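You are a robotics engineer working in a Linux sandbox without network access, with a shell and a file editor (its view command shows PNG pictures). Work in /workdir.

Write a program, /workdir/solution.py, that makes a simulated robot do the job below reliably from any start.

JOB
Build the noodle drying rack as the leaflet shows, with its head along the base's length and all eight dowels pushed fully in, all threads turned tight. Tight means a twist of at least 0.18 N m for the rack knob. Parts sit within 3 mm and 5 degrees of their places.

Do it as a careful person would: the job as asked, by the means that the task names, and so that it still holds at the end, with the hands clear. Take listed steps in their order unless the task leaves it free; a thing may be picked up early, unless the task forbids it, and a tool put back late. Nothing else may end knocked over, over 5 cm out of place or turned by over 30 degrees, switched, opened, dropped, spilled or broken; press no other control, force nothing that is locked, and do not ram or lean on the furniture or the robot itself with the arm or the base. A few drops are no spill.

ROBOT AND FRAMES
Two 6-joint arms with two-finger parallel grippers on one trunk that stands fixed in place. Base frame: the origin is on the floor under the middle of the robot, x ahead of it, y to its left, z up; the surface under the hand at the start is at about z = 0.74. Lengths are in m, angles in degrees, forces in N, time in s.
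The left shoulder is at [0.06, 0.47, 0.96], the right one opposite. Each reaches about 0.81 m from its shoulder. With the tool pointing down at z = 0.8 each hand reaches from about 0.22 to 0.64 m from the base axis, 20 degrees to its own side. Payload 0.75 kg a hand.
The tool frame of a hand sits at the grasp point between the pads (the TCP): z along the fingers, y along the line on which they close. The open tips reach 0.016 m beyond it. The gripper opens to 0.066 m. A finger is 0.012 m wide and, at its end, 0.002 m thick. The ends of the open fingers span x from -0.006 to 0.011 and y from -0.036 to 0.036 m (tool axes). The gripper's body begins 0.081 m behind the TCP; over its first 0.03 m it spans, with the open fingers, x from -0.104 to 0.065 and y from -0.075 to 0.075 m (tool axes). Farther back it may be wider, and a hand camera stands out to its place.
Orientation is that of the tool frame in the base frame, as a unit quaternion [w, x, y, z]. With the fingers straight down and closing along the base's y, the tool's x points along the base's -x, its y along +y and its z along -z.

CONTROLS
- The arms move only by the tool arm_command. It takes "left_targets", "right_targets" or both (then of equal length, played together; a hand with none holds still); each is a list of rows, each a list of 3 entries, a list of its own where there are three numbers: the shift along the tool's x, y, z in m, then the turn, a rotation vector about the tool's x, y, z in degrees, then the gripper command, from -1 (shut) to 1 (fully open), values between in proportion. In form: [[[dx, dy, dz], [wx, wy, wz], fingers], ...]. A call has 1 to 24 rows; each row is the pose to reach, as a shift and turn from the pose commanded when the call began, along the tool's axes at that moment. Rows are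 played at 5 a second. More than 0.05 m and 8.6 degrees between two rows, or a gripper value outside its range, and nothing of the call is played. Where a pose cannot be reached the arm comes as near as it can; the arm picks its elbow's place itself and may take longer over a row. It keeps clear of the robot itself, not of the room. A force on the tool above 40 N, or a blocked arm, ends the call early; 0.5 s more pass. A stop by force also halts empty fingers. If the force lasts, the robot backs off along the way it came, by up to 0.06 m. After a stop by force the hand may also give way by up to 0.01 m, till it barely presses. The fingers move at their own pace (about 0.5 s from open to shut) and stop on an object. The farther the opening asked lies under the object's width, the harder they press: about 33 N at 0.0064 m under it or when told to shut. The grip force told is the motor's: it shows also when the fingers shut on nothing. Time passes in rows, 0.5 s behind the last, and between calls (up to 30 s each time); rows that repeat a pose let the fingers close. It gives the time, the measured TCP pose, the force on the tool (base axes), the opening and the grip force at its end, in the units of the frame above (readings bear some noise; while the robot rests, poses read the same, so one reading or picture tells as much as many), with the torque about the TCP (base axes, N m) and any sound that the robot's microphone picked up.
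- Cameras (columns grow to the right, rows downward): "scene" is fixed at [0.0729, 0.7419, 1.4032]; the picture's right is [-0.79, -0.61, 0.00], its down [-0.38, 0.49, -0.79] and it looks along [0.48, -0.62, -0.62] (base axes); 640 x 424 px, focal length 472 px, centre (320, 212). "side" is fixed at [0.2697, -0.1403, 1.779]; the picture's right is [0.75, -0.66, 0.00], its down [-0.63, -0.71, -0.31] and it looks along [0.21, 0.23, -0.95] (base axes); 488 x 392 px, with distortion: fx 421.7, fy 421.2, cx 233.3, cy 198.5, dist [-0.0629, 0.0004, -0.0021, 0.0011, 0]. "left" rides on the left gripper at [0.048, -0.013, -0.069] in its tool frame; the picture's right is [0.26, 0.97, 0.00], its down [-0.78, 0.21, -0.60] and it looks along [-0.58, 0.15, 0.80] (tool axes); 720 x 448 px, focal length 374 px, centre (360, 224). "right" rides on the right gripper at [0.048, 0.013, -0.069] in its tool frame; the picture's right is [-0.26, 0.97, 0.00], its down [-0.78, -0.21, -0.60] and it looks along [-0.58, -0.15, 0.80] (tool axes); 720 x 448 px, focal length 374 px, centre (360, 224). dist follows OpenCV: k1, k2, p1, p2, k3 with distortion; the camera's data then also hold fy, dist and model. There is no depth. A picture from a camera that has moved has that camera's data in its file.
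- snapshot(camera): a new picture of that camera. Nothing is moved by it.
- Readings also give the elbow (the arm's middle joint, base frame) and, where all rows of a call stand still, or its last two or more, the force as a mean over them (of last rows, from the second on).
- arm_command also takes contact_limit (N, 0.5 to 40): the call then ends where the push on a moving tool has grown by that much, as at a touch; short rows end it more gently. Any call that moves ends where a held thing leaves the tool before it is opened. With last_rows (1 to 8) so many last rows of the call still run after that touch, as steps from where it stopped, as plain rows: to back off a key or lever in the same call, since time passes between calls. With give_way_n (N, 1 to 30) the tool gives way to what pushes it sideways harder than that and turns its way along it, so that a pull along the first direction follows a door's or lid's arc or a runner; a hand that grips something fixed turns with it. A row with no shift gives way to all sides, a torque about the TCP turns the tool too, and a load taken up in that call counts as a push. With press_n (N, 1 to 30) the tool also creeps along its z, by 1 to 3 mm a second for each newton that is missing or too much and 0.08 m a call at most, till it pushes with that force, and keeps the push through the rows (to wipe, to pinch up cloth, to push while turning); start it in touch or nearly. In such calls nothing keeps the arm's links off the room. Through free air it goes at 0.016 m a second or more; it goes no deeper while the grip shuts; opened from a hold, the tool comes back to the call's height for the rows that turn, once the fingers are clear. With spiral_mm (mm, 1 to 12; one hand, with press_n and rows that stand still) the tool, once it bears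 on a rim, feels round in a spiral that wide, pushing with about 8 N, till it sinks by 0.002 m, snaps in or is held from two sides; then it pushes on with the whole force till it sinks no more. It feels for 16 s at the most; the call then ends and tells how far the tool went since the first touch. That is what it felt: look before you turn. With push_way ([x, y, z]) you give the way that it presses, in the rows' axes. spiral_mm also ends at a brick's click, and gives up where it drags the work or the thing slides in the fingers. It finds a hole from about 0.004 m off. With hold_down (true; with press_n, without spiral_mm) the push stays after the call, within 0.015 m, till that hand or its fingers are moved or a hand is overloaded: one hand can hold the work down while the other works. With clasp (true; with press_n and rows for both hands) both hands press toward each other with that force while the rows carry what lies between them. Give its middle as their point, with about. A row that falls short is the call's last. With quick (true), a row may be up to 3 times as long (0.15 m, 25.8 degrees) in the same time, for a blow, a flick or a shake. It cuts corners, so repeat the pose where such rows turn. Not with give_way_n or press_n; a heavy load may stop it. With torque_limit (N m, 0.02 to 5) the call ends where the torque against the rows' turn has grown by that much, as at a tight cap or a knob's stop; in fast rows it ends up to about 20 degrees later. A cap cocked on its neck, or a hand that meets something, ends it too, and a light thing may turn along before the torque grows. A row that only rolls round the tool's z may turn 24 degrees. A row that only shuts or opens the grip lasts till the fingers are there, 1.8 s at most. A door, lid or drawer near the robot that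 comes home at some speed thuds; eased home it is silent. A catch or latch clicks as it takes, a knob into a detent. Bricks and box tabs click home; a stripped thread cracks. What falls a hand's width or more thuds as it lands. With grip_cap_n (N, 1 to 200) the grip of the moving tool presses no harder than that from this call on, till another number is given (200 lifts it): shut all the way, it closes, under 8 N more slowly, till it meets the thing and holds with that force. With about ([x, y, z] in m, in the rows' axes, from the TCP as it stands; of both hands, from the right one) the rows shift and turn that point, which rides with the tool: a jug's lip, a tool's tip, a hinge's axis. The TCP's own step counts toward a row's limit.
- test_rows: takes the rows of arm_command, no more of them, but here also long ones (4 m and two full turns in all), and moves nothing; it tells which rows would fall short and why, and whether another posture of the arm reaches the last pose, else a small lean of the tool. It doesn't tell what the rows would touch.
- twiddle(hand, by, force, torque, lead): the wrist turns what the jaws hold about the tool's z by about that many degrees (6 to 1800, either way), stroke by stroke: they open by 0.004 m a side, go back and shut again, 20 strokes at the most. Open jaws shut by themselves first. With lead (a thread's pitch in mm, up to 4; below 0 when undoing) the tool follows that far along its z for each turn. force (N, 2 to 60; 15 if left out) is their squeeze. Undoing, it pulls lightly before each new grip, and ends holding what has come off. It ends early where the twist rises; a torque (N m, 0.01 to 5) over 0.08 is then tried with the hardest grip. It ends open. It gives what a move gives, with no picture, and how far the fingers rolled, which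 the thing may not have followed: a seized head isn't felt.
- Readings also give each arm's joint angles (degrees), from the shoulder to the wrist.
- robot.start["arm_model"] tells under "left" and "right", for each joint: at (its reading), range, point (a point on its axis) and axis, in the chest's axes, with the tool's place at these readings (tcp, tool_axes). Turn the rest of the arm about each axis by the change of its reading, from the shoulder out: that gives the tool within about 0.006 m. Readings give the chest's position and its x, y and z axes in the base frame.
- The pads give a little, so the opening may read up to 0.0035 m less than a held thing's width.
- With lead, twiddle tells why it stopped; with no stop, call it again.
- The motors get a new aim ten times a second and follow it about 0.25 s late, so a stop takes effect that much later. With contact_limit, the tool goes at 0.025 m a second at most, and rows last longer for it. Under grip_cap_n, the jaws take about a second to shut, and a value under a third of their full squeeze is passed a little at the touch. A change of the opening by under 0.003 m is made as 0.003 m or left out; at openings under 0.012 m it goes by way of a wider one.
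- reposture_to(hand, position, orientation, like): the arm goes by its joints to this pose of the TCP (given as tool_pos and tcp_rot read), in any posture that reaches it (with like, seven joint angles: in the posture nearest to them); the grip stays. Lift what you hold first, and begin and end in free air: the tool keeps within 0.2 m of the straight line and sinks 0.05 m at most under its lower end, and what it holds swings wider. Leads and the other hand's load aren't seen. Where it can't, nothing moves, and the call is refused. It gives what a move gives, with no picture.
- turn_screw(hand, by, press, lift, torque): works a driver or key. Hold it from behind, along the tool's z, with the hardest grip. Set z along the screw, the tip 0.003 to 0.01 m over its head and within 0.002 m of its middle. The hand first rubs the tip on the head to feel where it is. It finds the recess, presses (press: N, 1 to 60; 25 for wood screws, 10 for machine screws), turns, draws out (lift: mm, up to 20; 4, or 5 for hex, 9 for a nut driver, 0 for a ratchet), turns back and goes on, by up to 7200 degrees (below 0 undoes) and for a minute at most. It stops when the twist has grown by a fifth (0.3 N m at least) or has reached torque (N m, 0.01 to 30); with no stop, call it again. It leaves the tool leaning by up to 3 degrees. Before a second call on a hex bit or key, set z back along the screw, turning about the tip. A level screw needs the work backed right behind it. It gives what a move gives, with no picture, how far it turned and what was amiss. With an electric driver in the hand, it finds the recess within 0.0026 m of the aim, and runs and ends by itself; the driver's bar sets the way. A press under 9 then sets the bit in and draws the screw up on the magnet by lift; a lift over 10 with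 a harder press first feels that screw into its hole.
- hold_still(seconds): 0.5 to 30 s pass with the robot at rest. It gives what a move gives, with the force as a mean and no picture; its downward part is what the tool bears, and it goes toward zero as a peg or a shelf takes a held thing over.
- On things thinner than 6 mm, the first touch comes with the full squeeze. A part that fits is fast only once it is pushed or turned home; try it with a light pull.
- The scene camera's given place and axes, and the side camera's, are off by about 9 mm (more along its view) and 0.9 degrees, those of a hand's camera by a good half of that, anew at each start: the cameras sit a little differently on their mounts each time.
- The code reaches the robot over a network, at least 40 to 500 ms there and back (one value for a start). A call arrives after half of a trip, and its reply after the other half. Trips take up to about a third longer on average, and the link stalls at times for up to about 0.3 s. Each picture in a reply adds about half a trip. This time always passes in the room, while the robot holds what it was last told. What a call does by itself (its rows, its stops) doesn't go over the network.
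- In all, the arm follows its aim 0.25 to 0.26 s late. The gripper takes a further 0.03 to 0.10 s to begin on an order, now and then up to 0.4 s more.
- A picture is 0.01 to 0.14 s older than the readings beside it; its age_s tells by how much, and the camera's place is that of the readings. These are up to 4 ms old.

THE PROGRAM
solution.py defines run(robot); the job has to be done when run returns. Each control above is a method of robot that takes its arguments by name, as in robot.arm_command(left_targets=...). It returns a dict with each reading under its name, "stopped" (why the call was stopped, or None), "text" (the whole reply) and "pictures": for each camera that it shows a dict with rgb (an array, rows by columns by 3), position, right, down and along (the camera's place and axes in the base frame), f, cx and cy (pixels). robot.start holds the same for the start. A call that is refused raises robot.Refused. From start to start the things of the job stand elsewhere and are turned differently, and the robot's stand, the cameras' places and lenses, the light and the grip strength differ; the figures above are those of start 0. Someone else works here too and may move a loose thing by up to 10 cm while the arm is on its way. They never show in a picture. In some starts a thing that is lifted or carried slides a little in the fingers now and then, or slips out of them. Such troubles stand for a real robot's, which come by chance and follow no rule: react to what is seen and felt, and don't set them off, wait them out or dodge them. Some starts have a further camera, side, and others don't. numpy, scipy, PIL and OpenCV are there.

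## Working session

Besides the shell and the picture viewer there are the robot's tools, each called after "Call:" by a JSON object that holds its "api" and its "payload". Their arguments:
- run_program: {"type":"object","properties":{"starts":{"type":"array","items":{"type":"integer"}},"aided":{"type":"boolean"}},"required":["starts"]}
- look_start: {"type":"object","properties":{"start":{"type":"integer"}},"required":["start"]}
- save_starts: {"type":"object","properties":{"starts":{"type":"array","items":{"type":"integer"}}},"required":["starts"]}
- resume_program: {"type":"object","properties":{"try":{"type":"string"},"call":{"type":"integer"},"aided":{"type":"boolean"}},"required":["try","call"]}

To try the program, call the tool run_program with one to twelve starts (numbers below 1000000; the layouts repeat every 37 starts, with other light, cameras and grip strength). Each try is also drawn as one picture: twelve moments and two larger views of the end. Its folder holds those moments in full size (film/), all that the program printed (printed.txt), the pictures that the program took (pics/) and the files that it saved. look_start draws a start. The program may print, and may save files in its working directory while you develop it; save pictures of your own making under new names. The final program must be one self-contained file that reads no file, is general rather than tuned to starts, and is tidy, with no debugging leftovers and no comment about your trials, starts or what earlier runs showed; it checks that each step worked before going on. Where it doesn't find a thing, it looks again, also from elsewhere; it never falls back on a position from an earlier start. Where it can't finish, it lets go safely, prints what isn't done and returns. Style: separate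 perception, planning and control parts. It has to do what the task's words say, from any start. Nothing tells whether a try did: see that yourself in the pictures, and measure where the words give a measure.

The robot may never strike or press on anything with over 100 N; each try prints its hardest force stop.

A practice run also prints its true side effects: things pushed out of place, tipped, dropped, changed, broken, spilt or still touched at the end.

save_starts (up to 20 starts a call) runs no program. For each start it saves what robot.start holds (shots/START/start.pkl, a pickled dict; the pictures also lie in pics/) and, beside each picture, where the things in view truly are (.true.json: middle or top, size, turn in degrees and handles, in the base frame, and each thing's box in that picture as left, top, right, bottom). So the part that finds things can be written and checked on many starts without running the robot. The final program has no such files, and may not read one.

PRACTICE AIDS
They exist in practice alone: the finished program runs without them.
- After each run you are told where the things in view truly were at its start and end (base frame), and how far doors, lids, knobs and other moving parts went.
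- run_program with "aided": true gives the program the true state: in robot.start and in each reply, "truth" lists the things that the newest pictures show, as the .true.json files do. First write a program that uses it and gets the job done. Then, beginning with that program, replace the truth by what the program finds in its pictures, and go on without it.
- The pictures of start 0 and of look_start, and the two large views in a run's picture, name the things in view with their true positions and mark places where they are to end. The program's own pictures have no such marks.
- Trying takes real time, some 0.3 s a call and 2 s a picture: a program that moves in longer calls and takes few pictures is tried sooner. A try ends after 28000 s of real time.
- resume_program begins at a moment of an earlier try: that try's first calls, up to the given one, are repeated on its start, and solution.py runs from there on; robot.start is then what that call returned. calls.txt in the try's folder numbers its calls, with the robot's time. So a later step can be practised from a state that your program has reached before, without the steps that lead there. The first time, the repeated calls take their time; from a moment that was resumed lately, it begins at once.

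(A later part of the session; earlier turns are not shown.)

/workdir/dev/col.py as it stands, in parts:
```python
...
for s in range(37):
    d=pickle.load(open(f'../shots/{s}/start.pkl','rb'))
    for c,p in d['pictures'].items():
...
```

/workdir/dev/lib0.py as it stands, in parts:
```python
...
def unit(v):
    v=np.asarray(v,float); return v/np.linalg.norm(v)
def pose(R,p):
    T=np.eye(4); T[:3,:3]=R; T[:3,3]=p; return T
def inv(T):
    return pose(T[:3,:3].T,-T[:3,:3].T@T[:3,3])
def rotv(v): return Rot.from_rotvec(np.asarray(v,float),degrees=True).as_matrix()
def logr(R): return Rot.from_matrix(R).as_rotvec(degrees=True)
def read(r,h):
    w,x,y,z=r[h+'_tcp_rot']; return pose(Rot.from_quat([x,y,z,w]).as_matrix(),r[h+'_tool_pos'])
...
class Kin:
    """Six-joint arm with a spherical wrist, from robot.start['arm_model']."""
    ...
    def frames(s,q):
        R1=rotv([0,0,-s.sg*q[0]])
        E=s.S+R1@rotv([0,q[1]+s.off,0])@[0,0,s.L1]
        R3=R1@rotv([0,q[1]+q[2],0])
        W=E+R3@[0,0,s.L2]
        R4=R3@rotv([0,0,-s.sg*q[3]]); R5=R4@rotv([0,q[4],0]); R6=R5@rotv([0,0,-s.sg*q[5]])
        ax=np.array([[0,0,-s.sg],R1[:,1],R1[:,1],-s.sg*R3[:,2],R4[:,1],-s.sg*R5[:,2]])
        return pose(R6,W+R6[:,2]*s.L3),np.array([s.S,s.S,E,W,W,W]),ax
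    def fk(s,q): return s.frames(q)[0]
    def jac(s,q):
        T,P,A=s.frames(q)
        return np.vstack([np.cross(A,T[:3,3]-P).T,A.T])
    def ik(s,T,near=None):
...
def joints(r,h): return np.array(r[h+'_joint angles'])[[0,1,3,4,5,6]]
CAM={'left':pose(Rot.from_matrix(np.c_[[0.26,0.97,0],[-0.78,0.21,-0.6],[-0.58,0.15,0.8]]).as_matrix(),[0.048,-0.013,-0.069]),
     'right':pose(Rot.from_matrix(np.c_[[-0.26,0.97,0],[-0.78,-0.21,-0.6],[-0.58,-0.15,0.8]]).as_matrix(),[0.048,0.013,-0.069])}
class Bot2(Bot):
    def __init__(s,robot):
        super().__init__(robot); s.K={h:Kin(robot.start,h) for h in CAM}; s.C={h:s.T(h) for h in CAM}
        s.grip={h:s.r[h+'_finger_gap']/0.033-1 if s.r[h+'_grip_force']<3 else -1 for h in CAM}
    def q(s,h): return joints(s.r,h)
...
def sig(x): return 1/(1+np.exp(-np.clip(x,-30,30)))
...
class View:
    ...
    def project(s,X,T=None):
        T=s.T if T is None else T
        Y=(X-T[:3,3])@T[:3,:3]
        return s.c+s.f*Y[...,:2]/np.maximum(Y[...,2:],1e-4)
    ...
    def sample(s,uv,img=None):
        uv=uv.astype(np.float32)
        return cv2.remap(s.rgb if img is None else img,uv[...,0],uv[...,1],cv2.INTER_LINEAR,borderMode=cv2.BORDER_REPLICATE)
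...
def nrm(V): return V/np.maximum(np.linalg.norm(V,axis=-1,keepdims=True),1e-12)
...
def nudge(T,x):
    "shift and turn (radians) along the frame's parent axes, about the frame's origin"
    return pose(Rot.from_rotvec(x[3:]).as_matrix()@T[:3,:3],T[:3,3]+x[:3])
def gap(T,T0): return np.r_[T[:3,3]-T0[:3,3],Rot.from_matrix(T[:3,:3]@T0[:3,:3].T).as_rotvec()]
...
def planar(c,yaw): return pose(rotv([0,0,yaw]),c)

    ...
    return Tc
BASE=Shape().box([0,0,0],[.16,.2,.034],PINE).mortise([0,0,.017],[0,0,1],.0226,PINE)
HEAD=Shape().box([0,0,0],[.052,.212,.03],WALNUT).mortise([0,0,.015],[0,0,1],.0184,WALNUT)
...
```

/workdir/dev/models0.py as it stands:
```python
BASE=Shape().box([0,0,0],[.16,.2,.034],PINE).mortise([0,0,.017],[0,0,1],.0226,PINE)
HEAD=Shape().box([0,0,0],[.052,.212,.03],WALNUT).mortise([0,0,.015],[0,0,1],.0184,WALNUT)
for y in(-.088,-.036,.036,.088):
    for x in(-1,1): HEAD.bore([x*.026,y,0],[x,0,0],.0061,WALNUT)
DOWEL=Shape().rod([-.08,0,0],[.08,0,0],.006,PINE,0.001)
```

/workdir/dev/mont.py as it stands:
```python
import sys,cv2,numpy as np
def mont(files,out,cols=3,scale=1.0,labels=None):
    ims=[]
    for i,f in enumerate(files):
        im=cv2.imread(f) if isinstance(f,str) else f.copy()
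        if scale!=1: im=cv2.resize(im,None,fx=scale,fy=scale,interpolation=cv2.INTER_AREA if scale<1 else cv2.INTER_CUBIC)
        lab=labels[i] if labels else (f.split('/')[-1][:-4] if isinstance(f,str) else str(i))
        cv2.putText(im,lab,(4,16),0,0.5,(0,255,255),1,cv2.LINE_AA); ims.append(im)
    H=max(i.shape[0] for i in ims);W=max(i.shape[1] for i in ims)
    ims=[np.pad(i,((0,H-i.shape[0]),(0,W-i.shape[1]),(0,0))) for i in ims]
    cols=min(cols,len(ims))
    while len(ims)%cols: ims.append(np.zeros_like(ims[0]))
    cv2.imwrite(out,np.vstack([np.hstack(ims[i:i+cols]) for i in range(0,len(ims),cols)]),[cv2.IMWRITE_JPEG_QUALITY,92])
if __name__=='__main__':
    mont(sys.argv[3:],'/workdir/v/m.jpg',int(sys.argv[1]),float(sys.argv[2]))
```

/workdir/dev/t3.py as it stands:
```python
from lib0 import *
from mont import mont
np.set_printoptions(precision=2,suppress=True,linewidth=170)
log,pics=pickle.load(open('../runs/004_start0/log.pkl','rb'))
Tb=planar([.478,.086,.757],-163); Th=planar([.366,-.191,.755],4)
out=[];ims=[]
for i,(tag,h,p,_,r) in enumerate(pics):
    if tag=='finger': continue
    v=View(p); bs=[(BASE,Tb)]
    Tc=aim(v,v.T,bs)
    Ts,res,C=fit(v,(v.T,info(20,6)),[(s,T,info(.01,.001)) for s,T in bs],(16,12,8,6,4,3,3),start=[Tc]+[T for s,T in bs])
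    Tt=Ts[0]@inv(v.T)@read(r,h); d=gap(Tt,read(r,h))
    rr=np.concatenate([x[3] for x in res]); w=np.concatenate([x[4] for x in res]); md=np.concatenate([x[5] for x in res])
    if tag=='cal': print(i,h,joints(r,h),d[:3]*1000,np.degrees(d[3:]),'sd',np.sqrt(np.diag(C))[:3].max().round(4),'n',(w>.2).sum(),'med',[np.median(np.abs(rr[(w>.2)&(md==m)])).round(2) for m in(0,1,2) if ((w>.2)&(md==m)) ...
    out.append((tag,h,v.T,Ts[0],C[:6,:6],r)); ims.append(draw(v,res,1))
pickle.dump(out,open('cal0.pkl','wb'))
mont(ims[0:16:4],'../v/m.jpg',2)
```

```bash
cd /workdir/dev; sed -i 's/BASE=Shape().box(\[0,0,0\],\[.16,.2,.034\],PINE).mortise(\[0,0,.017\],\[0,0,1\],.0226,PINE)/BASE=Shape().box([0,0,.0016],[.16,.2,.0308],PINE).mortise([0,0,.017],[0,0,1],.0228,PINE)/' models0.py; cat base.py kin.py bot.py vis0.py models0.py > lib0.py; python3 t3.py > /dev/null; cat > t5.py <<'E'
from lib0 import *
from scipy.optimize import least_squares
np.set_printoptions(precision=2,suppress=True,linewidth=170)
out=pickle.load(open('cal0.pkl','rb')); st=pickle.load(open('../shots/0/start.pkl','rb'))
def grav(K,q):
    T,P,A=K.frames(q); E=P[2];W=P[3]
    ms=[(0.8,(P[1]+E)/2+0.2*(E-P[1])/2,2),(0.75,(E+W)/2,4),(0.25,W+0.04*T[:3,2],5),(0.8,W+0.1*T[:3,2]-0.01*T[:3,0],6)]
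    tau=np.zeros(6)
    for m,c,n in ms: tau[:n]+=np.einsum('ij,ij->i',A[:n],np.cross(c-P[:n],[0,0,-9.81*m]))
    return tau
for h in('left','right'):
    K=Kin(st,h); D=[o for o in out if o[1]==h and o[0]=='cal' and np.sqrt(np.diag(o[4])[:3].max())<0.0025]
    def res(x,use,raw=False):
        R=[]
        for _,_,T0,T1,C,r in D:
            Tr=read(r,h); q=K.ik(Tr,joints(r,h)); tau=grav(K,q)
            dq=x[:6]+x[12:18]*tau*use[0]+x[24:30]*np.tanh(tau/0.05)*use[2]+(x[30:36]*np.sin(np.radians(q))+x[36:42]*np.cos(np.radians(q)))*use[3]
            Tm=K.fk(q+dq)@inv(Tr)@T0@pose(rotv(x[9:12]),x[6:9]/1000)
            B=planar([.478,.086,.757],0); Tm=B@pose(rotv(x[21:24]),x[18:21]/1000)@inv(B)@Tm
            e=gap(T1,Tm)
            R.append(e*[1000,1000,1000,57.3,57.3,57.3] if raw else np.linalg.solve(np.linalg.cholesky(C+np.diag([.0005**2]*3+[.002**2]*3)),e))
        if raw: return np.array(R)
        return np.r_[np.concatenate(R),x[:6]/3,x[6:9]/4,x[9:12]/.5,x[12:18]/2,x[18:21]/(8 if use[1] else .4),x[21:24]/(2 if use[1] else np.array([.01,.01,.3])),x[24:]/1]
    for use in((0,0,0,0),(1,0,0,0),(1,1,0,0),(1,0,1,0),(1,0,0,1)):
        s=least_squares(res,np.zeros(42),args=(use,),loss='soft_l1'); x=s.x
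        print(h,use,'cost %.0f'%s.cost,'rms',res(x,use,True).std(0),'\n   off',x[:6],'cam',x[6:12],'k',x[12:18],'w',x[18:24],'bl',x[24:30])
E
python3 t5.py
```

```text
left (0, 0, 0, 0) cost 22 rms [0.46 0.98 0.82 0.25 0.14 0.06] 
   off [ 1.48  0.2  -0.21 -3.37 -0.38 -0.16] cam [-1.66  2.72  8.9  -0.26  0.17  0.14] k [ 0. -0.  0. -0. -0. -0.] w [ 0.18 -0.23  0.02  0.    0.    0.26] bl [0. 0. 0. 0. 0. 0.]
left (1, 0, 0, 0) cost 21 rms [0.45 0.98 0.82 0.25 0.13 0.06] 
   off [ 1.48  0.27 -0.2  -3.37 -0.36 -0.17] cam [-1.67  2.59  9.13 -0.26  0.18  0.15] k [-0.   -0.01 -0.01  0.08  0.1   0.6 ] w [ 0.12 -0.17  0.11  0.    0.    0.27] bl [0. 0. 0. 0. 0. 0.]
left (1, 1, 0, 0) cost 20 rms [0.41 0.99 0.83 0.25 0.12 0.06] 
   off [ 1.37  0.02 -0.1  -3.37 -0.38 -0.15] cam [-1.63  2.4   9.33 -0.29  0.16  0.14] k [-0.   -0.01 -0.02  0.06  0.11  0.19] w [-0.92 -0.69 -1.45  0.18  0.11  0.14] bl [0. 0. 0. 0. 0. 0.]
left (1, 0, 1, 0) cost 21 rms [0.45 0.97 0.82 0.25 0.12 0.06] 
   off [ 1.48  0.24 -0.2  -3.37 -0.35 -0.17] cam [-1.68  2.58  9.17 -0.26  0.18  0.15] k [ 0.   -0.01 -0.01  0.05  0.15  0.04] w [ 0.11 -0.16  0.1   0.    0.    0.26] bl [ 0.    0.03 -0.02  0.02 -0.01  0.06]
left (1, 0, 0, 1) cost 19 rms [0.41 0.99 0.8  0.25 0.13 0.05] 
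   off [ 1.41  0.25 -0.09 -3.39 -0.6  -0.12] cam [-1.66  2.9   7.94 -0.25  0.17  0.15] k [-0.   -0.   -0.02  0.02  0.03  0.65] w [ 0.06 -0.11  0.07  0.    0.    0.24] bl [ 0. -0. -0.  0. -0.  0.]
right (0, 0, 0, 0) cost 74 rms [3.09 4.25 0.71 0.41 0.46 0.37] 
   off [ 1.96  0.2  -0.18 -2.98 -2.45 -3.03] cam [-0.4  -0.1   6.26 -0.33  0.37  0.09] k [-0. -0.  0.  0. -0. -0.] w [-0.9  -3.88 -0.45  0.   -0.   -0.95] bl [0. 0. 0. 0. 0. 0.]
right (1, 0, 0, 0) cost 67 rms [3.13 4.18 0.67 0.41 0.47 0.38] 
   off [ 1.93 -0.85  0.03 -3.03 -2.55 -2.91] cam [-0.34 -0.75  7.2  -0.31  0.4   0.12] k [-0.    0.06  0.07  0.47  0.08 -0.9 ] w [-0.83 -2.45 -0.46  0.   -0.   -0.81] bl [0. 0. 0. 0. 0. 0.]
right (1, 1, 0, 0) cost 54 rms [3.12 4.23 0.68 0.41 0.47 0.37] 
   off [ 1.68 -0.69 -0.02 -3.04 -2.41 -3.18] cam [-0.36 -0.41  7.22 -0.3   0.3   0.11] k [ 0.    0.05 -0.01  0.26  0.02 -0.24] w [-4.48 -2.18 -3.54 -0.06  0.17 -0.76] bl [0. 0. 0. 0. 0. 0.]
right (1, 0, 1, 0) cost 67 rms [3.14 4.17 0.67 0.41 0.46 0.38] 
   off [ 1.92 -0.78  0.12 -3.02 -2.57 -2.93] cam [-0.36 -0.72  7.17 -0.31  0.39  0.12] k [-0.    0.06  0.05  0.41 -0.03 -0.01] w [-0.84 -2.44 -0.44  0.   -0.   -0.82] bl [-0.   -0.08  0.01  0.01  0.04 -0.09]
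right (1, 0, 0, 1) cost 65 rms [3.12 4.16 0.67 0.41 0.46 0.39] 
   off [ 2.17 -0.58  0.02 -3.01 -2.77 -2.97] cam [-0.35 -0.62  6.77 -0.32  0.4   0.12] k [ 0.    0.05  0.18  0.71  0.4  -0.43] w [-0.83 -2.19 -0.48  0.   -0.   -0.81] bl [-0. -0. -0.  0. -0. -0.]
```

```bash
cd /workdir/dev; cat > t6.py <<'E'
from lib0 import *
from mont import mont
np.set_printoptions(precision=2,suppress=True,linewidth=170)
out=pickle.load(open('cal0.pkl','rb')); st=pickle.load(open('../shots/0/start.pkl','rb'))
log,pics=pickle.load(open('../runs/004_start0/log.pkl','rb'))
h='left';K=Kin(st,h)
D=[o for o in out if o[1]==h and o[0]=='step']
for _,_,T0,T1,C,r in D:
    Tr=read(r,h); Tt=T1@inv(T0)@Tr; q=K.ik(Tr,joints(r,h))
    if r is D[0][5]: A,B=Tr,Tt
    c=r.get('cmd')
    print('%.1f'%r['t'],'cmd',(c[1][:3,3]-A[:3,3])*1000 if c else '','read',(Tr[:3,3]-A[:3,3])*1000,'true',(Tt[:3,3]-B[:3,3])*1000,np.degrees(gap(Tt,B)[3:]-gap(Tr,A)[3:]),'dq',K.ik(c[1],q)-q if c else '',r[h+'_contact_force'])
fs=[p for p in pics if p[0]=='finger']
mont([np.clip((fs[i][2]['rgb'][:,:,::-1]/255.)**0.6*255,0,255).astype(np.uint8) for i in(0,2,4,10)],'../v/m.jpg',2)
E
python3 t6.py
```

```text
79.6 cmd  read [0. 0. 0.] true [0. 0. 0.] [0. 0. 0.] dq  [9.7, -6.0, -1.3]
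81.2 cmd  read [-0.2  0.4  0.1] true [-0.42  0.51  0.39] [-0.05 -0.02 -0.02] dq  [-2.9, 1.5, -3.5]
82.8 cmd  read [2.9 1.2 2. ] true [2.4  1.33 2.12] [-0.01 -0.02  0.01] dq  [-5.2, 4.7, -3.6]
84.4 cmd  read [ 3.  -0.2  2.8] true [ 2.73 -0.27  3.17] [-0.05 -0.04  0.02] dq  [5.3, -2.7, -0.8]
86.1 cmd  read [-0.2 -1.1  1.2] true [-0.31 -1.23  1.53] [-0.06  0.   -0.04] dq  [9.0, -6.0, 0.0]
89.2 cmd  read [-9.1 -0.5 -0.9] true [-12.9   -1.83   1.97] [ 0.54 -0.31  0.15] dq  [9.7, -6.2, -1.1]
90.1 cmd  read [-5.1  0.3  1.8] true [-5.43  0.03  2.2 ] [-0.1  -0.04 -0.05] dq  [-4.7, 3.2, -3.4]
91.7 cmd  read [-2.5  2.9  2.3] true [-2.7   2.76  2.76] [-0.08 -0.02 -0.04] dq  [1.9, -2.5, -2.0]
93.4 cmd  read [-0.9  5.3  1.9] true [-1.24  5.12  2.34] [-0.04 -0.01 -0.05] dq  [7.3, -6.2, 0.2]
95.0 cmd  read [-1.3  5.2  2. ] true [-1.52  5.04  2.55] [-0.03  0.   -0.05] dq  [-1.0, 2.0, -3.1]
96.6 cmd  read [-2.9  1.9  3.2] true [-3.    1.9   3.59] [-0.1  -0.04 -0.05] dq  [-4.7, 4.8, -3.0]
99.8 cmd  read [-2.3 -6.8  8.1] true [-2.36 -7.1   8.73] [-0.17 -0.05 -0.03] dq  [-8.6, 6.5, -1.5]
100.7 cmd  read [-0.7 -2.2  7. ] true [-0.65 -2.53  7.83] [-0.12 -0.01 -0.04] dq  [4.4, -4.4, 2.8]
102.3 cmd  read [-1.6 -0.6  6.2] true [-1.62 -0.59  6.82] [-0.09 -0.03 -0.02] dq  [0.0, 0.0, -3.0]
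103.9 cmd  read [-2.8  0.4  6.3] true [-2.73  0.36  6.54] [-0.07 -0.06  0.01] dq  [1.7, -2.1, -3.6]
105.5 cmd  read [-2.4  0.1  6.7] true [-2.53  0.39  6.87] [-0.06 -0.07  0.03] dq  [0.0, -0.1, -1.1]
107.2 cmd  read [-0.4 -0.9  7.2] true [-0.19 -1.14  7.62] [-0.09 -0.   -0.05] dq  [5.0, -3.7, 1.5]
110.3 cmd  read [ 0.8 -1.8  4.8] true [ 0.62 -2.2   5.3 ] [-0.15  0.02 -0.09] dq  [1.7, -1.9, 4.8]
111.2 cmd  read [-1.2 -0.3  4.2] true [-1.21 -0.43  4.7 ] [-0.11 -0.03 -0.07] dq  [0.3, 0.5, -1.7]
114.8 cmd  read [-1.5 -0.2  4.5] true [-1.62 -0.28  4.99] [-0.08 -0.03 -0.05] dq  [-0.4, 0.6, -0.9]
125.5 cmd  read [-1.7 -0.3  5.1] true [-1.91 -0.38  5.69] [-0.11 -0.03 -0.05] dq  [-0.6, -0.3, -0.8]
```

View /workdir/v/m.jpg

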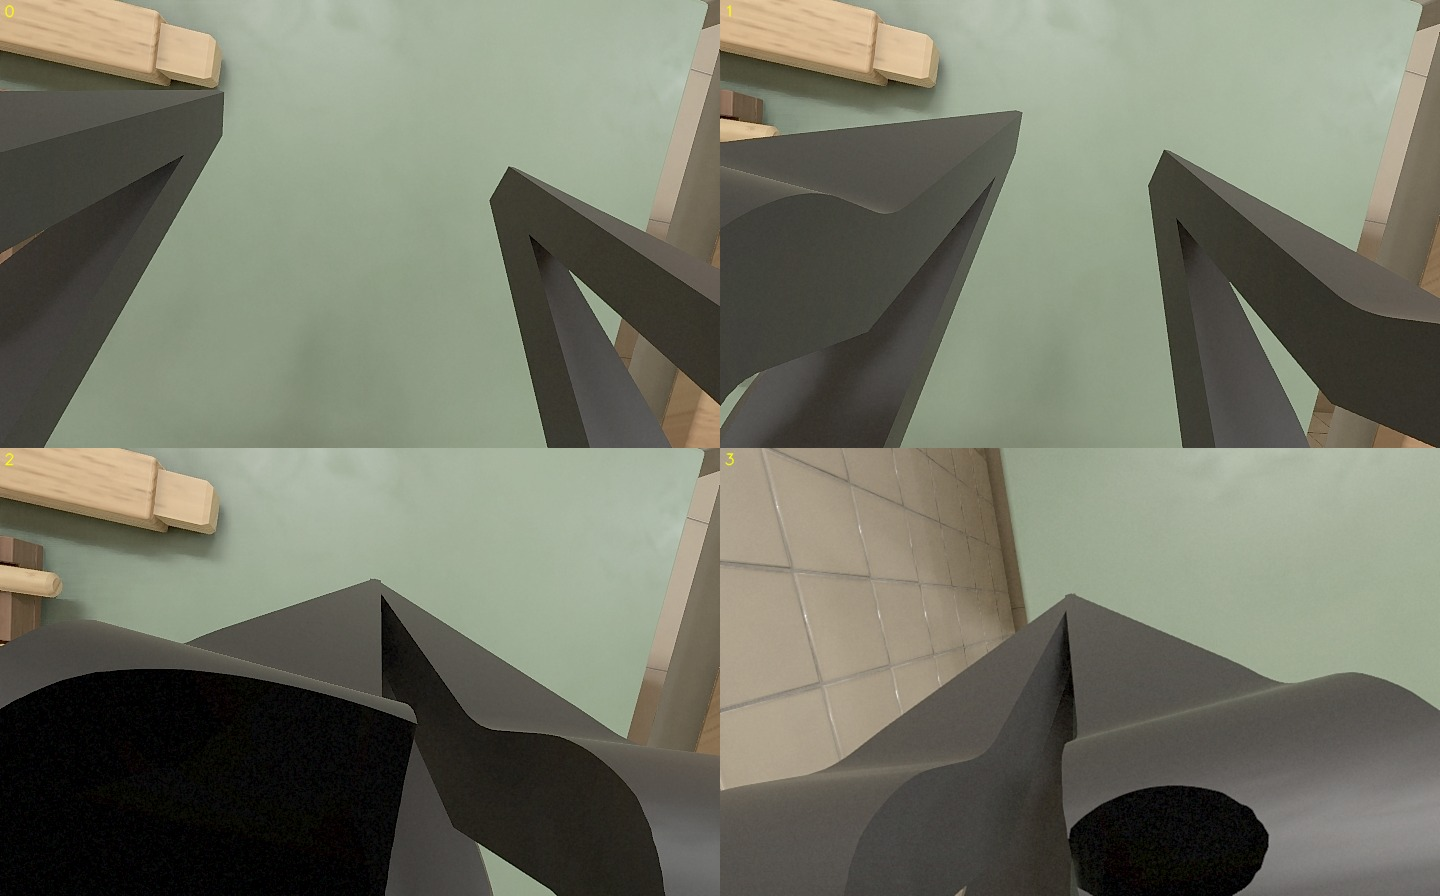

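```bash
cd /workdir/dev; cat > t7.py <<'E'
from lib0 import *
from mont import mont
np.set_printoptions(precision=2,suppress=True,linewidth=170)
st=pickle.load(open('../shots/0/start.pkl','rb'))
log,pics=pickle.load(open('../runs/004_start0/log.pkl','rb'))
h='left';K=Kin(st,h);n=0
for nm,k,r in log:
    if 'cmd' not in r or r['cmd'][0]!=h or not 79<r['t']<112: continue
    Tr=read(r,h); q=K.ik(Tr,joints(r,h)); C=r['cmd'][1]; qc=K.ik(C,q)
    if n==0: A=C;q0=qc
    n+=1
    tau=K.jac(q).T@np.r_[r[h+'_contact_force'],r[h+'_ft_torque']]
    if n<28: print('cmd',(C[:3,3]-A[:3,3])*1000,'read',(Tr[:3,3]-A[:3,3])*1000,'qc',qc-q0,'qc-q',qc-q)
fs=[p for p in pics if p[0]=='finger']
mont([np.clip((fs[i][2]['rgb'][:,:,::-1]/255.)**0.6*255,0,255).astype(np.uint8) for i in(3,9)],'../v/m.jpg',2)
E
python3 t7.py
```

```text
cmd [0. 0. 0.] read [ 2.1  1.3 -6.8] qc [0. 0. 0. 0. 0. 0.] qc-q [ 0.25 -1.46  0.78  0.22 -0.65 -0.29]
cmd [ 2. -0.  0.] read [ 1.7  1.6 -6.8] qc [-0.19  0.26 -0.38  0.04  0.12 -0.2 ] qc-q [ 0.04 -1.    0.09  0.31 -0.18 -0.54]
cmd [4. 0. 0.] read [ 1.9  1.7 -6.7] qc [-0.37  0.52 -0.75  0.07  0.25 -0.4 ] qc-q [-0.05 -0.73 -0.28  0.16 -0.06 -0.28]
cmd [6. 0. 0.] read [ 2.9  2.3 -6.3] qc [-0.55  0.79 -1.13  0.11  0.37 -0.59] qc-q [-0.14 -0.46 -0.59  0.35  0.07 -0.47]
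cmd [8. 0. 0.] read [ 5.   2.5 -4.8] qc [-0.73  1.05 -1.52  0.14  0.5  -0.79] qc-q [-0.14 -0.13 -0.77  0.44  0.27 -0.52]
cmd [ 6.  0. -0.] read [ 5.6  1.7 -4. ] qc [-0.55  0.79 -1.13  0.11  0.37 -0.59] qc-q [ 0.05 -0.41 -0.21  0.29  0.11 -0.26]
cmd [4. 0. 0.] read [ 5.1  1.1 -4. ] qc [-0.37  0.52 -0.75  0.07  0.25 -0.4 ] qc-q [ 0.12 -0.67  0.16  0.26 -0.01 -0.03]
cmd [2. 0. 0.] read [ 3.5 -0.1 -4.1] qc [-0.19  0.26 -0.38  0.04  0.12 -0.2 ] qc-q [ 0.07 -0.9   0.47  0.12 -0.18 -0.15]
cmd [-0.  0. -0.] read [ 1.9  0.2 -5.6] qc [-0. -0.  0.  0.  0.  0.] qc-q [ 0.1  -1.13  0.5   0.22 -0.11 -0.17]
cmd [-2.  0.  0.] read [-0.1  1.  -6.6] qc [ 0.19 -0.26  0.37 -0.04 -0.12  0.2 ] qc-q [ 0.24 -1.32  0.58  0.1  -0.35  0.03]
cmd [-4.  0. -0.] read [-2.6  0.8 -6.7] qc [ 0.37 -0.52  0.75 -0.07 -0.24  0.41] qc-q [ 0.17 -1.28  0.5   0.11 -0.3  -0.04]
cmd [-6.  0. -0.] read [-4.2  0.8 -7. ] qc [ 0.56 -0.78  1.12 -0.11 -0.36  0.61] qc-q [ 0.22 -1.37  0.55  0.08 -0.27  0.12]
cmd [-8.  0.  0.] read [-7.   0.8 -7.7] qc [ 0.76 -1.04  1.48 -0.15 -0.47  0.82] qc-q [ 0.09 -1.35  0.37  0.24 -0.12 -0.09]
cmd [-0.  0.  0.] read [-3.   1.6 -5. ] qc [-0. -0.  0.  0.  0.  0.] qc-q [-0.19 -0.24 -0.67  0.29  0.29 -0.5 ]
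cmd [-0.  2.  0.] read [-1.6  2.6 -4.7] qc [-0.24 -0.2   0.29  0.06 -0.08 -0.28] qc-q [-0.26 -0.45 -0.32  0.49  0.24 -0.68]
cmd [-0.  4.  0.] read [-0.4  4.2 -4.5] qc [-0.49 -0.4   0.57  0.11 -0.15 -0.56] qc-q [-0.19 -0.62 -0.02  0.47  0.12 -0.45]
cmd [-0.  6.  0.] read [ 0.5  5.5 -4.6] qc [-0.74 -0.6   0.85  0.17 -0.22 -0.84] qc-q [-0.2  -0.82  0.24  0.47  0.06 -0.46]
cmd [-0.  8.  0.] read [ 1.2  6.6 -4.9] qc [-0.98 -0.79  1.13  0.23 -0.29 -1.13] qc-q [-0.23 -1.08  0.56  0.46 -0.11 -0.49]
cmd [-0.  6.  0.] read [ 1.   6.7 -4.9] qc [-0.74 -0.6   0.85  0.17 -0.22 -0.84] qc-q [ 0.01 -0.85  0.23  0.4  -0.02 -0.22]
cmd [-0.  4.  0.] read [ 0.8  6.5 -4.8] qc [-0.49 -0.4   0.57  0.11 -0.15 -0.56] qc-q [ 0.21 -0.64 -0.05  0.35  0.04  0.02]
cmd [-0.  2.  0.] read [-0.1  5.  -4.5] qc [-0.24 -0.2   0.29  0.06 -0.08 -0.28] qc-q [ 0.24 -0.37 -0.38  0.22  0.24  0.12]
cmd [-0.  0. -0.] read [-0.8  3.2 -3.6] qc [ 0. -0.  0.  0.  0.  0.] qc-q [ 0.19 -0.18 -0.47  0.25  0.12 -0.1 ]
cmd [-0. -2.  0.] read [-1.6  1.3 -3.2] qc [ 0.24  0.2  -0.29 -0.06  0.08  0.28] qc-q [ 0.12  0.04 -0.7   0.29  0.25 -0.2 ]
cmd [-0. -4.  0.] read [-1.5 -0.6 -2.1] qc [ 0.48  0.4  -0.58 -0.11  0.16  0.55] qc-q [ 0.17  0.27 -0.82  0.19  0.4  -0.03]
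cmd [-0. -6.  0.] read [-0.5 -2.7 -0.4] qc [ 0.72  0.61 -0.87 -0.17  0.24  0.83] qc-q [ 0.22  0.4  -0.67  0.25  0.33 -0.02]
cmd [-0. -8. -0.] read [-0.2 -5.5  1.3] qc [ 0.96  0.81 -1.17 -0.22  0.32  1.1 ] qc-q [ 0.12  0.55 -0.54  0.34  0.28 -0.17]
cmd [-0.  0.  0.] read [ 1.4 -0.9  0.2] qc [-0. -0.  0.  0.  0.  0.] qc-q [-0.17 -0.23  0.37  0.49 -0.08 -0.56]
```

View /workdir/v/m.jpg

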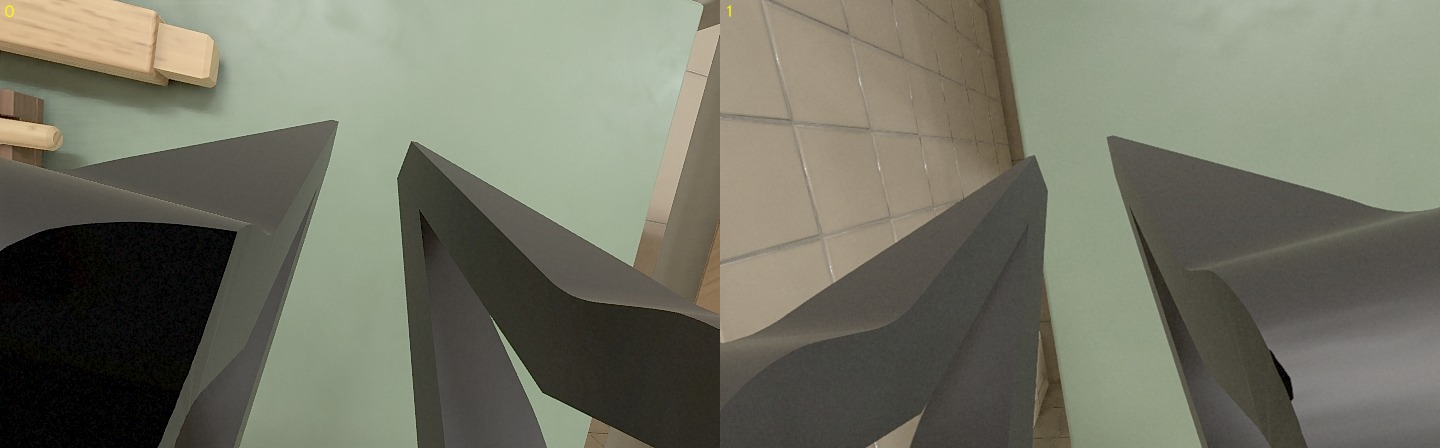

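```bash
cd /workdir/dev; cat > t8.py <<'E'
from lib0 import *
from mont import mont
from scipy.optimize import least_squares
np.set_printoptions(precision=2,suppress=True,linewidth=170)
log,pics=pickle.load(open('../runs/004_start0/log.pkl','rb'))
fs=[p for p in pics if p[0]=='finger']
ims=[]
for i,(x,y) in ((0,(200,120)),(0,(510,190)),(2,(285,130)),(2,(450,170)),(3,(320,140)),(3,(415,160)),(6,(210,200)),(6,(520,130))):
    im=np.clip((fs[i][2]['rgb'][:,:,::-1]/255.)**0.5*300-40,0,255).astype(np.uint8)
    ims.append(cv2.resize(im[y-45:y+55,x-50:x+50],None,fx=4,fy=4,interpolation=cv2.INTER_CUBIC))
mont(ims,'../v/m.jpg',4)
p=fs[0][2];r=fs[0][4]
print(inv(read(r,'left'))@View(p).T*1000)
E
python3 t8.py
```

```text
[[ 255.71 -776.44 -575.97   47.02]
 [ 966.75  206.5   150.83  -11.37]
 [   1.83 -595.39  803.43  -70.2 ]
 [   0.      0.      0.   1000.  ]]
```

View /workdir/v/m.jpg

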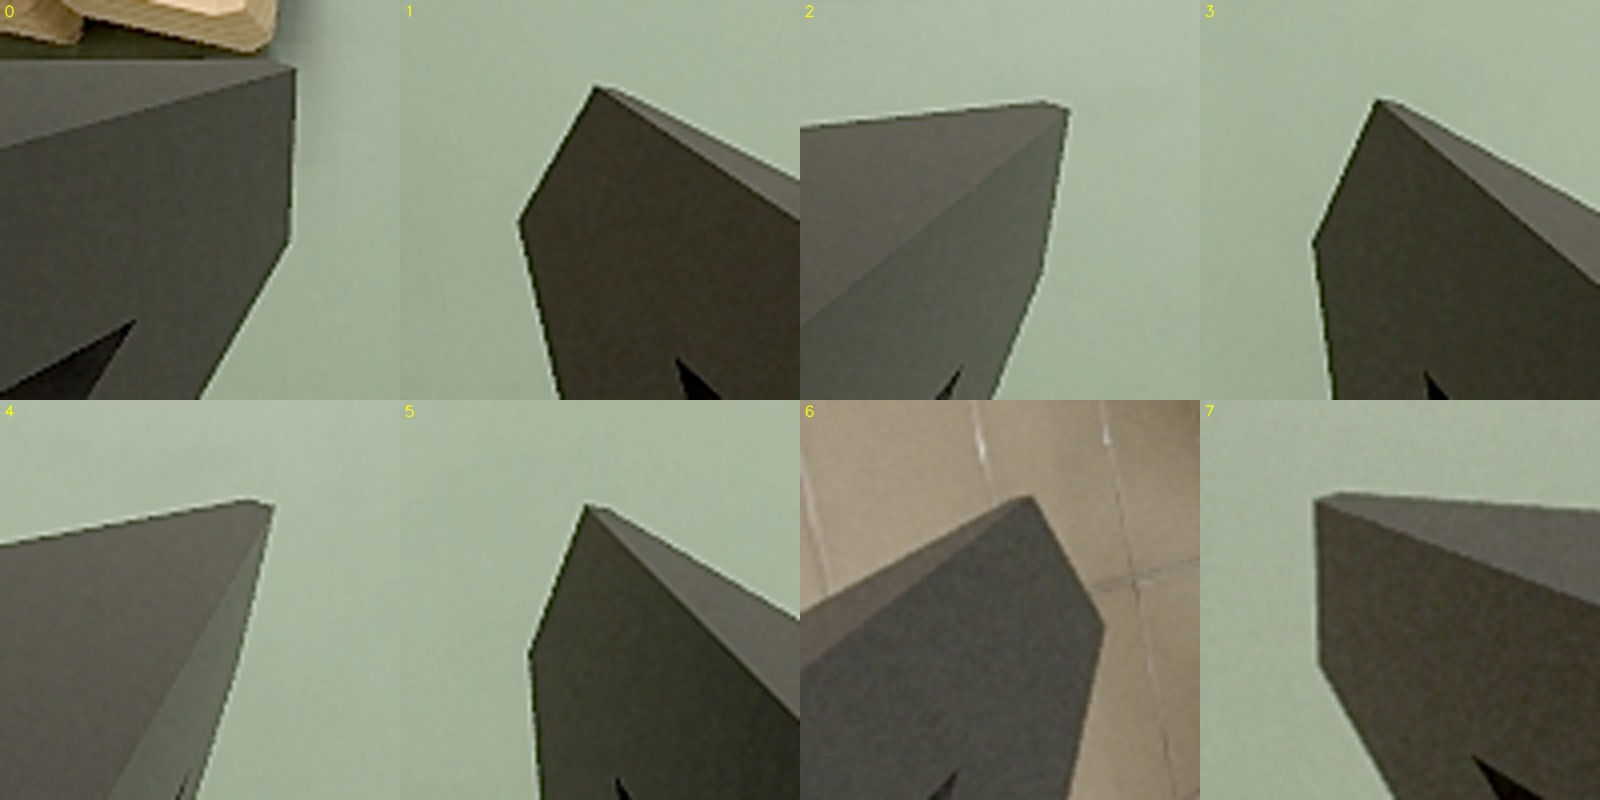

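```bash
cd /workdir/dev; cat > t9.py <<'E'
from lib0 import *
from mont import mont
from scipy.optimize import least_squares
from scipy.sparse import lil_matrix
np.set_printoptions(precision=2,suppress=True,linewidth=170)
NOM={}
for h in CAM:
    Ms=[]
    for s in range(37):
        st=pickle.load(open(f'../shots/{s}/start.pkl','rb')); Ms.append(inv(read(st,h))@View(st['pictures'][h]).T)
    NOM[h]=pose(Rot.from_matrix([M[:3,:3] for M in Ms]).mean().as_matrix(),np.mean([M[:3,3] for M in Ms],0)); print(h,NOM[h][:3,3]*1000,logr(NOM[h][:3,:3]).tolist(),np.std([M[:3,3] for M in Ms],0)*1000)
D=[]
for s in range(37):
    st=pickle.load(open(f'../shots/{s}/start.pkl','rb'))
    for h in CAM: D.append(((s,h),View(st['pictures'][h]),0.066))
log,pics=pickle.load(open('../runs/004_start0/log.pkl','rb'))
for t,h,p,_,r in pics:
    if t=='finger' and r[h+'_finger_gap']>0.01: D.append(((0,h),View(p),r[h+'_finger_gap']))
def lines(g,gap):
    xa,ya,za,xb,yb,zb,t,sx,sy,sx2,sy2=g; L=[]
    for s in(-1,1):
        m=np.array([1,s,1])/1000; A=np.array([xa,gap*500+ya,za]); B=np.array([xb,gap*500+yb,zb]); A2=A+[0,t,0]
        L+=[((A2+np.array([sx,sy,-1])*2)*m,(A2+np.array([sx,sy,-1])*30)*m,(A+B)/2*m),((A*.88+B*.12)*m,(A*.12+B*.88)*m,(A+[0,5,-20])*m),((B+np.array([-sx2,sy2,-1])*2)*m,(B+np.array([-sx2,sy2,-1])*45)*m,(A+[0,5,-20])*m)]
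    return L
def samples(v,M,g,gap):
    P=[];N=[];I=[]
    for i,(a,b,c) in enumerate(lines(g,gap)):
        u=np.linspace(0,1,8 if i%3==1 else 20); X=a+np.outer(u,b-a); e=v.project(np.array([a,b,c]),M); t=unit(e[1]-e[0]); n=np.array([-t[1],t[0]]); n*=-np.sign(n@(e[2]-e[0]))
        P.append(X);N.append(np.tile(n,(len(u),1)));I+=[i]*len(u)
    return np.vstack(P),np.vstack(N),np.array(I)
def meas(v,uv,n,reach):
    s=np.arange(-2*reach-6,2*reach+7)*.5; G=uv[:,None]+s[None,:,None]*n[:,None]
    Y=v.sample(G).mean(-1); Lg=np.log(Y+8); d=Lg[:,8:]-Lg[:,:-8]; k=(d*(Y[:,:-8]<70)).argmax(1); N=np.arange(len(uv)); conf=d[N,k]
    g=np.clip(Y[:,2:]-Y[:,:-2],0,None)*(np.abs(np.arange(len(s)-2)-(k+3)[:,None])<=5); g=np.clip(g-.5*g.max(1,keepdims=True),0,None)
    off=(g*s[1:-1]).sum(1)/np.maximum(g.sum(1),1e-6); m=uv+n*off[:,None]
    return m,(conf>0.5)&(m[:,0]>3)&(m[:,0]<716)&(m[:,1]>3)&(m[:,1]<444)
g=np.array([6,0,16,-6,0,16,2,0.25,0.4,0.1,0.0])
keys=sorted({d[0] for d in D}); X={}
for key,v,gp in D:
    if key in X: continue
    h=key[1]; P,N,I=samples(v,NOM[h],g,gp); r=np.arange(-12,12.1,1)/1000; G=np.stack(np.meshgrid(r,r,r),-1).reshape(-1,3)
    k=(np.arange(len(P))%48%28<8)|(I%3==1); P=P[k];N=N[k]
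    uv=v.project(P[None]-G[:,None],NOM[h]); Y=cv2.GaussianBlur(sig((55-v.rgb.max(-1))/8).astype(np.float32),(0,0),2)
    sc=(v.sample(uv-4*N,Y)-v.sample(uv+4*N,Y)).mean(1); X[key]=np.r_[G[sc.argmax()]*1000,0,0,0]
def mount(key,x): return nudge(NOM[key[1]],np.r_[x[:3]/1000,np.radians(x[3:])])
for reach in(25,12,6,3,3):
    O=[]
    for key,v,gp in D:
        M=mount(key,X[key]); P,N,I=samples(v,M,g,gp); m,ok=meas(v,v.project(P,M),N,reach); O.append((m[ok],I[ok]))
    def res(x):
        R=[]
        for (key,v,gp),(m,I) in zip(D,O):
            j=11+6*keys.index(key); M=mount(key,x[j:j+6]); E=v.project(np.array(lines(x[:11],gp))[:,:2],M); t=nrm(E[:,1]-E[:,0])
            d=m-E[I,0]; R.append((d[:,0]*t[I,1]-d[:,1]*t[I,0])/max(1,reach/4))
        return np.r_[np.concatenate(R),(x[11:].reshape(-1,6)/[6,6,6,1,1,1]).ravel()]
    x=np.r_[g,np.concatenate([X[k] for k in keys])]; n=len(res(x)); S=lil_matrix((n,len(x))); i=0
    for (key,v,gp),(m,I) in zip(D,O):
        j=11+6*keys.index(key); S[i:i+len(m),:11]=1; S[i:i+len(m),j:j+6]=1; i+=len(m)
    for k in range(len(x)-11): S[i+k,11+k]=1
    from scipy.optimize._numdiff import approx_derivative,group_columns
    gr=group_columns(S)
    for it in range(6):
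        r=res(x); J=approx_derivative(res,x,method='2-point',sparsity=(S,gr)); w=np.ones(n); w[:i]=1/(1+(r[:i]/0.7)**2)
        H=(J.T@J.multiply(w[:,None])).toarray(); x=x-np.linalg.solve(H+1e-4*np.eye(len(x)),J.T@(w*r))
    g=x[:11]; X={k:x[11+6*j:17+6*j] for j,k in enumerate(keys)}
    print(reach,g,'med',np.median(np.abs(r[:i])),np.mean(np.abs(r[:i])<.6))
print('sd',np.sqrt(np.diag(np.linalg.inv(H)))[:17])
A=np.array(list(X.values())); print(A.mean(0),A.std(0),np.abs(A).max(0)); print(X[(0,'left')],X[(0,'right')]); print(g.round(3).tolist())
for h in CAM: print(h,np.mean([X[k] for k in keys if k[1]==h],0))
E
python3 t9.py
```

```text
left [ 47.87 -12.77 -69.44] [-31.16087592756821, -23.98090763358862, 72.43015142002783] [0.82 0.83 0.17]
right [ 47.97  12.74 -69.03] [-25.672692147364547, -33.40829739574935, 100.79510985497615] [0.92 0.91 0.35]
25 [ 8.87 -0.09 15.96 -1.29  0.02 15.46  1.8   0.21  0.42  0.34  0.09] med 0.03180641302618625 0.9553001277139208
12 [ 8.77  0.06 15.95 -1.06 -0.04 15.81  1.96  0.2   0.42  0.36  0.1 ] med 0.037489877428486786 0.9766240475267984
6 [ 8.77  0.04 15.9  -0.99 -0.07 15.7   2.01  0.2   0.43  0.36  0.1 ] med 0.06536789958032092 0.9842673254453257
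3 [ 8.8   0.04 15.86 -0.95 -0.09 15.63  1.97  0.2   0.43  0.36  0.1 ] med 0.09673432748180666 0.9868111778532254
3 [ 8.8   0.04 15.86 -0.95 -0.09 15.63  1.97  0.2   0.43  0.36  0.1 ] med 0.09770626913216773 0.9870672762900066
sd [0.72 0.05 0.72 0.72 0.04 0.71 0.19 0.   0.01 0.   0.   0.7  0.11 0.7  0.06 0.14 0.05]
[-0.    0.01  0.   -0.04 -0.   -0.05] [4.43 3.02 4.83 0.34 0.33 0.32] [ 9.77  8.52 11.93  0.82  0.69  0.95]
[-7.33  0.1   6.11 -0.32 -0.33 -0.5 ] [-3.63 -1.38  6.05 -0.12 -0.35 -0.17]
[8.799, 0.037, 15.861, -0.95, -0.09, 15.631, 1.972, 0.204, 0.428, 0.363, 0.101]
left [-0.5  -0.48  0.55 -0.16 -0.03 -0.16]
right [ 0.5   0.5  -0.55  0.08  0.03  0.06]
```

```bash
cd /workdir/dev; cat > t10.py <<'E'
from lib0 import *
np.set_printoptions(precision=2,suppress=True,linewidth=170)
log,pics=pickle.load(open('../runs/004_start0/log.pkl','rb'))
st=pickle.load(open('../shots/0/start.pkl','rb'))
for h in CAM:
    M0=inv(read(st,h))@View(st['pictures'][h]).T; print(h,M0[:3,3]*1000)
    for tag in('cal','step','finger'):
        A=np.array([gap(inv(read(r,h))@View(p).T,M0)*[1e3,1e3,1e3,57.3,57.3,57.3] for t,hh,p,_,r in pics if hh==h and t==tag]); print(tag,A.mean(0),A.std(0))
    K=Kin(st,h)
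    A=np.array([gap(inv(K.fk(joints(r,h)))@read(r,h),np.eye(4))*[1e3,1e3,1e3,57.3,57.3,57.3] for t,hh,p,_,r in pics if hh==h]); print('fk',A.mean(0),A.std(0))
    A=np.array([gap(inv(K.fk(joints(r,h)))@View(p).T,M0)*[1e3,1e3,1e3,57.3,57.3,57.3] for t,hh,p,_,r in pics if hh==h]); print('fk-cam',A.mean(0),A.std(0))
    print([p['age_s'] for t,hh,p,_,r in pics[:10]])
for s in range(6):
    st=pickle.load(open(f'../shots/{s}/start.pkl','rb'))
    for h in CAM:
        K=Kin(st,h); m=st['arm_model'][h]; T=K.fk(np.array(m['at'])[[0,1,3,4,5,6]])
        print(s,h,(inv(read(st,h))@View(st['pictures'][h]).T)[:3,3]*1000,(inv(T)@View(st['pictures'][h]).T)[:3,3]*1000,K.S*1000,K.L1*1000,K.L2*1000,K.L3*1000,K.off)
E
python3 t10.py
```

```text
left [ 46.97 -11.78 -69.31]
cal [ 0.95 -0.45  0.02  0.05 -0.    0.06] [0.93 0.7  0.57 0.08 0.06 0.1 ]
step [ 1.01  0.44 -0.17  0.04 -0.04  0.07] [0.22 0.16 0.19 0.05 0.05 0.04]
finger [-0.03  0.13 -0.57  0.06  0.    0.07] [0.1  0.15 0.2  0.05 0.03 0.04]
fk [-0.04 -0.07 -0.25  0.   -0.05 -0.05] [0.24 0.27 0.24 0.06 0.06 0.06]
fk-cam [ 0.87 -0.1  -0.35  0.05 -0.07  0.02] [0.69 0.63 0.46 0.06 0.07 0.06]
[0.045, 0.032, 0.051, 0.034, 0.044, 0.034, 0.047, 0.031, 0.053, 0.045]
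right [ 46.53  11.86 -69.28]
cal [ 1.34  0.21  0.13  0.01  0.02 -0.07] [1.13 0.85 0.48 0.06 0.06 0.11]
step [ 1.12 -0.66  0.16 -0.    0.   -0.04] [0.24 0.15 0.18 0.05 0.06 0.04]
finger [ 0.11 -0.07 -0.66  0.07 -0.02  0.  ] [0.09 0.12 0.14 0.02 0.02 0.02]
fk [ 0.03  0.08 -0.1  -0.01 -0.05  0.02] [0.27 0.32 0.29 0.05 0.06 0.06]
fk-cam [ 1.18 -0.11 -0.02 -0.   -0.04 -0.03] [0.93 0.78 0.52 0.05 0.07 0.07]
[0.045, 0.032, 0.051, 0.034, 0.044, 0.034, 0.047, 0.031, 0.053, 0.045]
0 left [ 46.97 -11.78 -69.31] [ 47.14 -11.93 -69.53] [ 60.1 470.1 959.9] 305.8273696057957 300.01428299332684 199.81491435826305 11.233250168004979
0 right [ 46.53  11.86 -69.28] [ 46.61  11.67 -69.25] [  60.1 -469.9  959.9] 305.8469224955517 300.0638765329809 199.72135589365496 11.223029062864967
1 left [ 47.6  -11.74 -69.52] [ 47.63 -11.75 -69.75] [ 60.1 470.  959.9] 305.86248544076136 300.0086832076699 199.8190431365341 11.22292599935176
1 right [ 46.47  12.5  -69.27] [ 46.47  12.49 -69.21] [  60.1 -470.   959.9] 305.8542953760826 299.9484289007028 199.72315839681687 11.235957284526705
2 left [ 47.49 -13.98 -69.6 ] [ 47.67 -14.13 -69.32] [ 60.  470.3 960. ] 305.90771484223797 299.9935665976856 199.7121428456467 11.229191972071536
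2 right [ 49.21  12.08 -69.18] [ 49.35  11.79 -69.2 ] [  60.  -469.7  960. ] 305.8383396502145 299.9822828101686 199.815439843872 11.24163235854371
3 left [ 47.93 -11.58 -69.29] [ 47.94 -11.65 -69.33] [ 60.  470.  959.9] 305.8301652878603 300.01383301441285 199.7117172326152 11.226422387996243
3 right [ 48.68  13.68 -67.68] [ 48.85  13.69 -67.64] [  60.  -470.   959.9] 305.89248111060203 299.9833662055281 199.81931838538554 11.228998043366634
4 left [ 47.16 -13.08 -69.5 ] [ 47.18 -12.96 -69.25] [ 59.9 470.  960.1] 305.80147154649194 300.05266204451505 199.71114140177568 11.222507052193288
4 right [ 48.13  11.74 -69.11] [ 47.9   11.81 -68.8 ] [  59.9 -470.   960.1] 305.7930836366316 300.0643597630349 199.71447118323698 11.22622089813673
5 left [ 48.23 -11.98 -69.19] [ 48.25 -11.87 -69.12] [ 60. 470. 960.] 305.8871850862666 299.9654980160218 199.71204270148556 11.234273101996703
5 right [ 46.75  13.47 -69.09] [ 46.71  13.47 -69.17] [  60. -470.  960.] 305.7917755597752 300.10606458384007 199.82081973608254 11.215980154197746
```

```bash
cd /workdir/dev; cat > t10.py <<'E'
from lib0 import *
np.set_printoptions(precision=2,suppress=True,linewidth=170)
log,pics=pickle.load(open('../runs/004_start0/log.pkl','rb'))
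for h in CAM:
    A=[];b=[]
    for t,hh,p,_,r in pics:
        if hh==h: T=read(r,h); A.append(np.c_[T[:3,:3],np.eye(3)]); b.append(p['position']-T[:3,3])
    A=np.vstack(A);b=np.concatenate(b)*1000; x=np.linalg.lstsq(A,b)[0]; print(x,(A@x-b).reshape(-1,3).std(0))
E
python3 t10.py
```

```text
[ 47.87 -12.67 -69.68   0.99   0.91  -0.25] [0.22 0.19 0.2 ]
[ 47.87  12.74 -69.26   1.35  -0.86  -0.11] [0.18 0.22 0.18]
```

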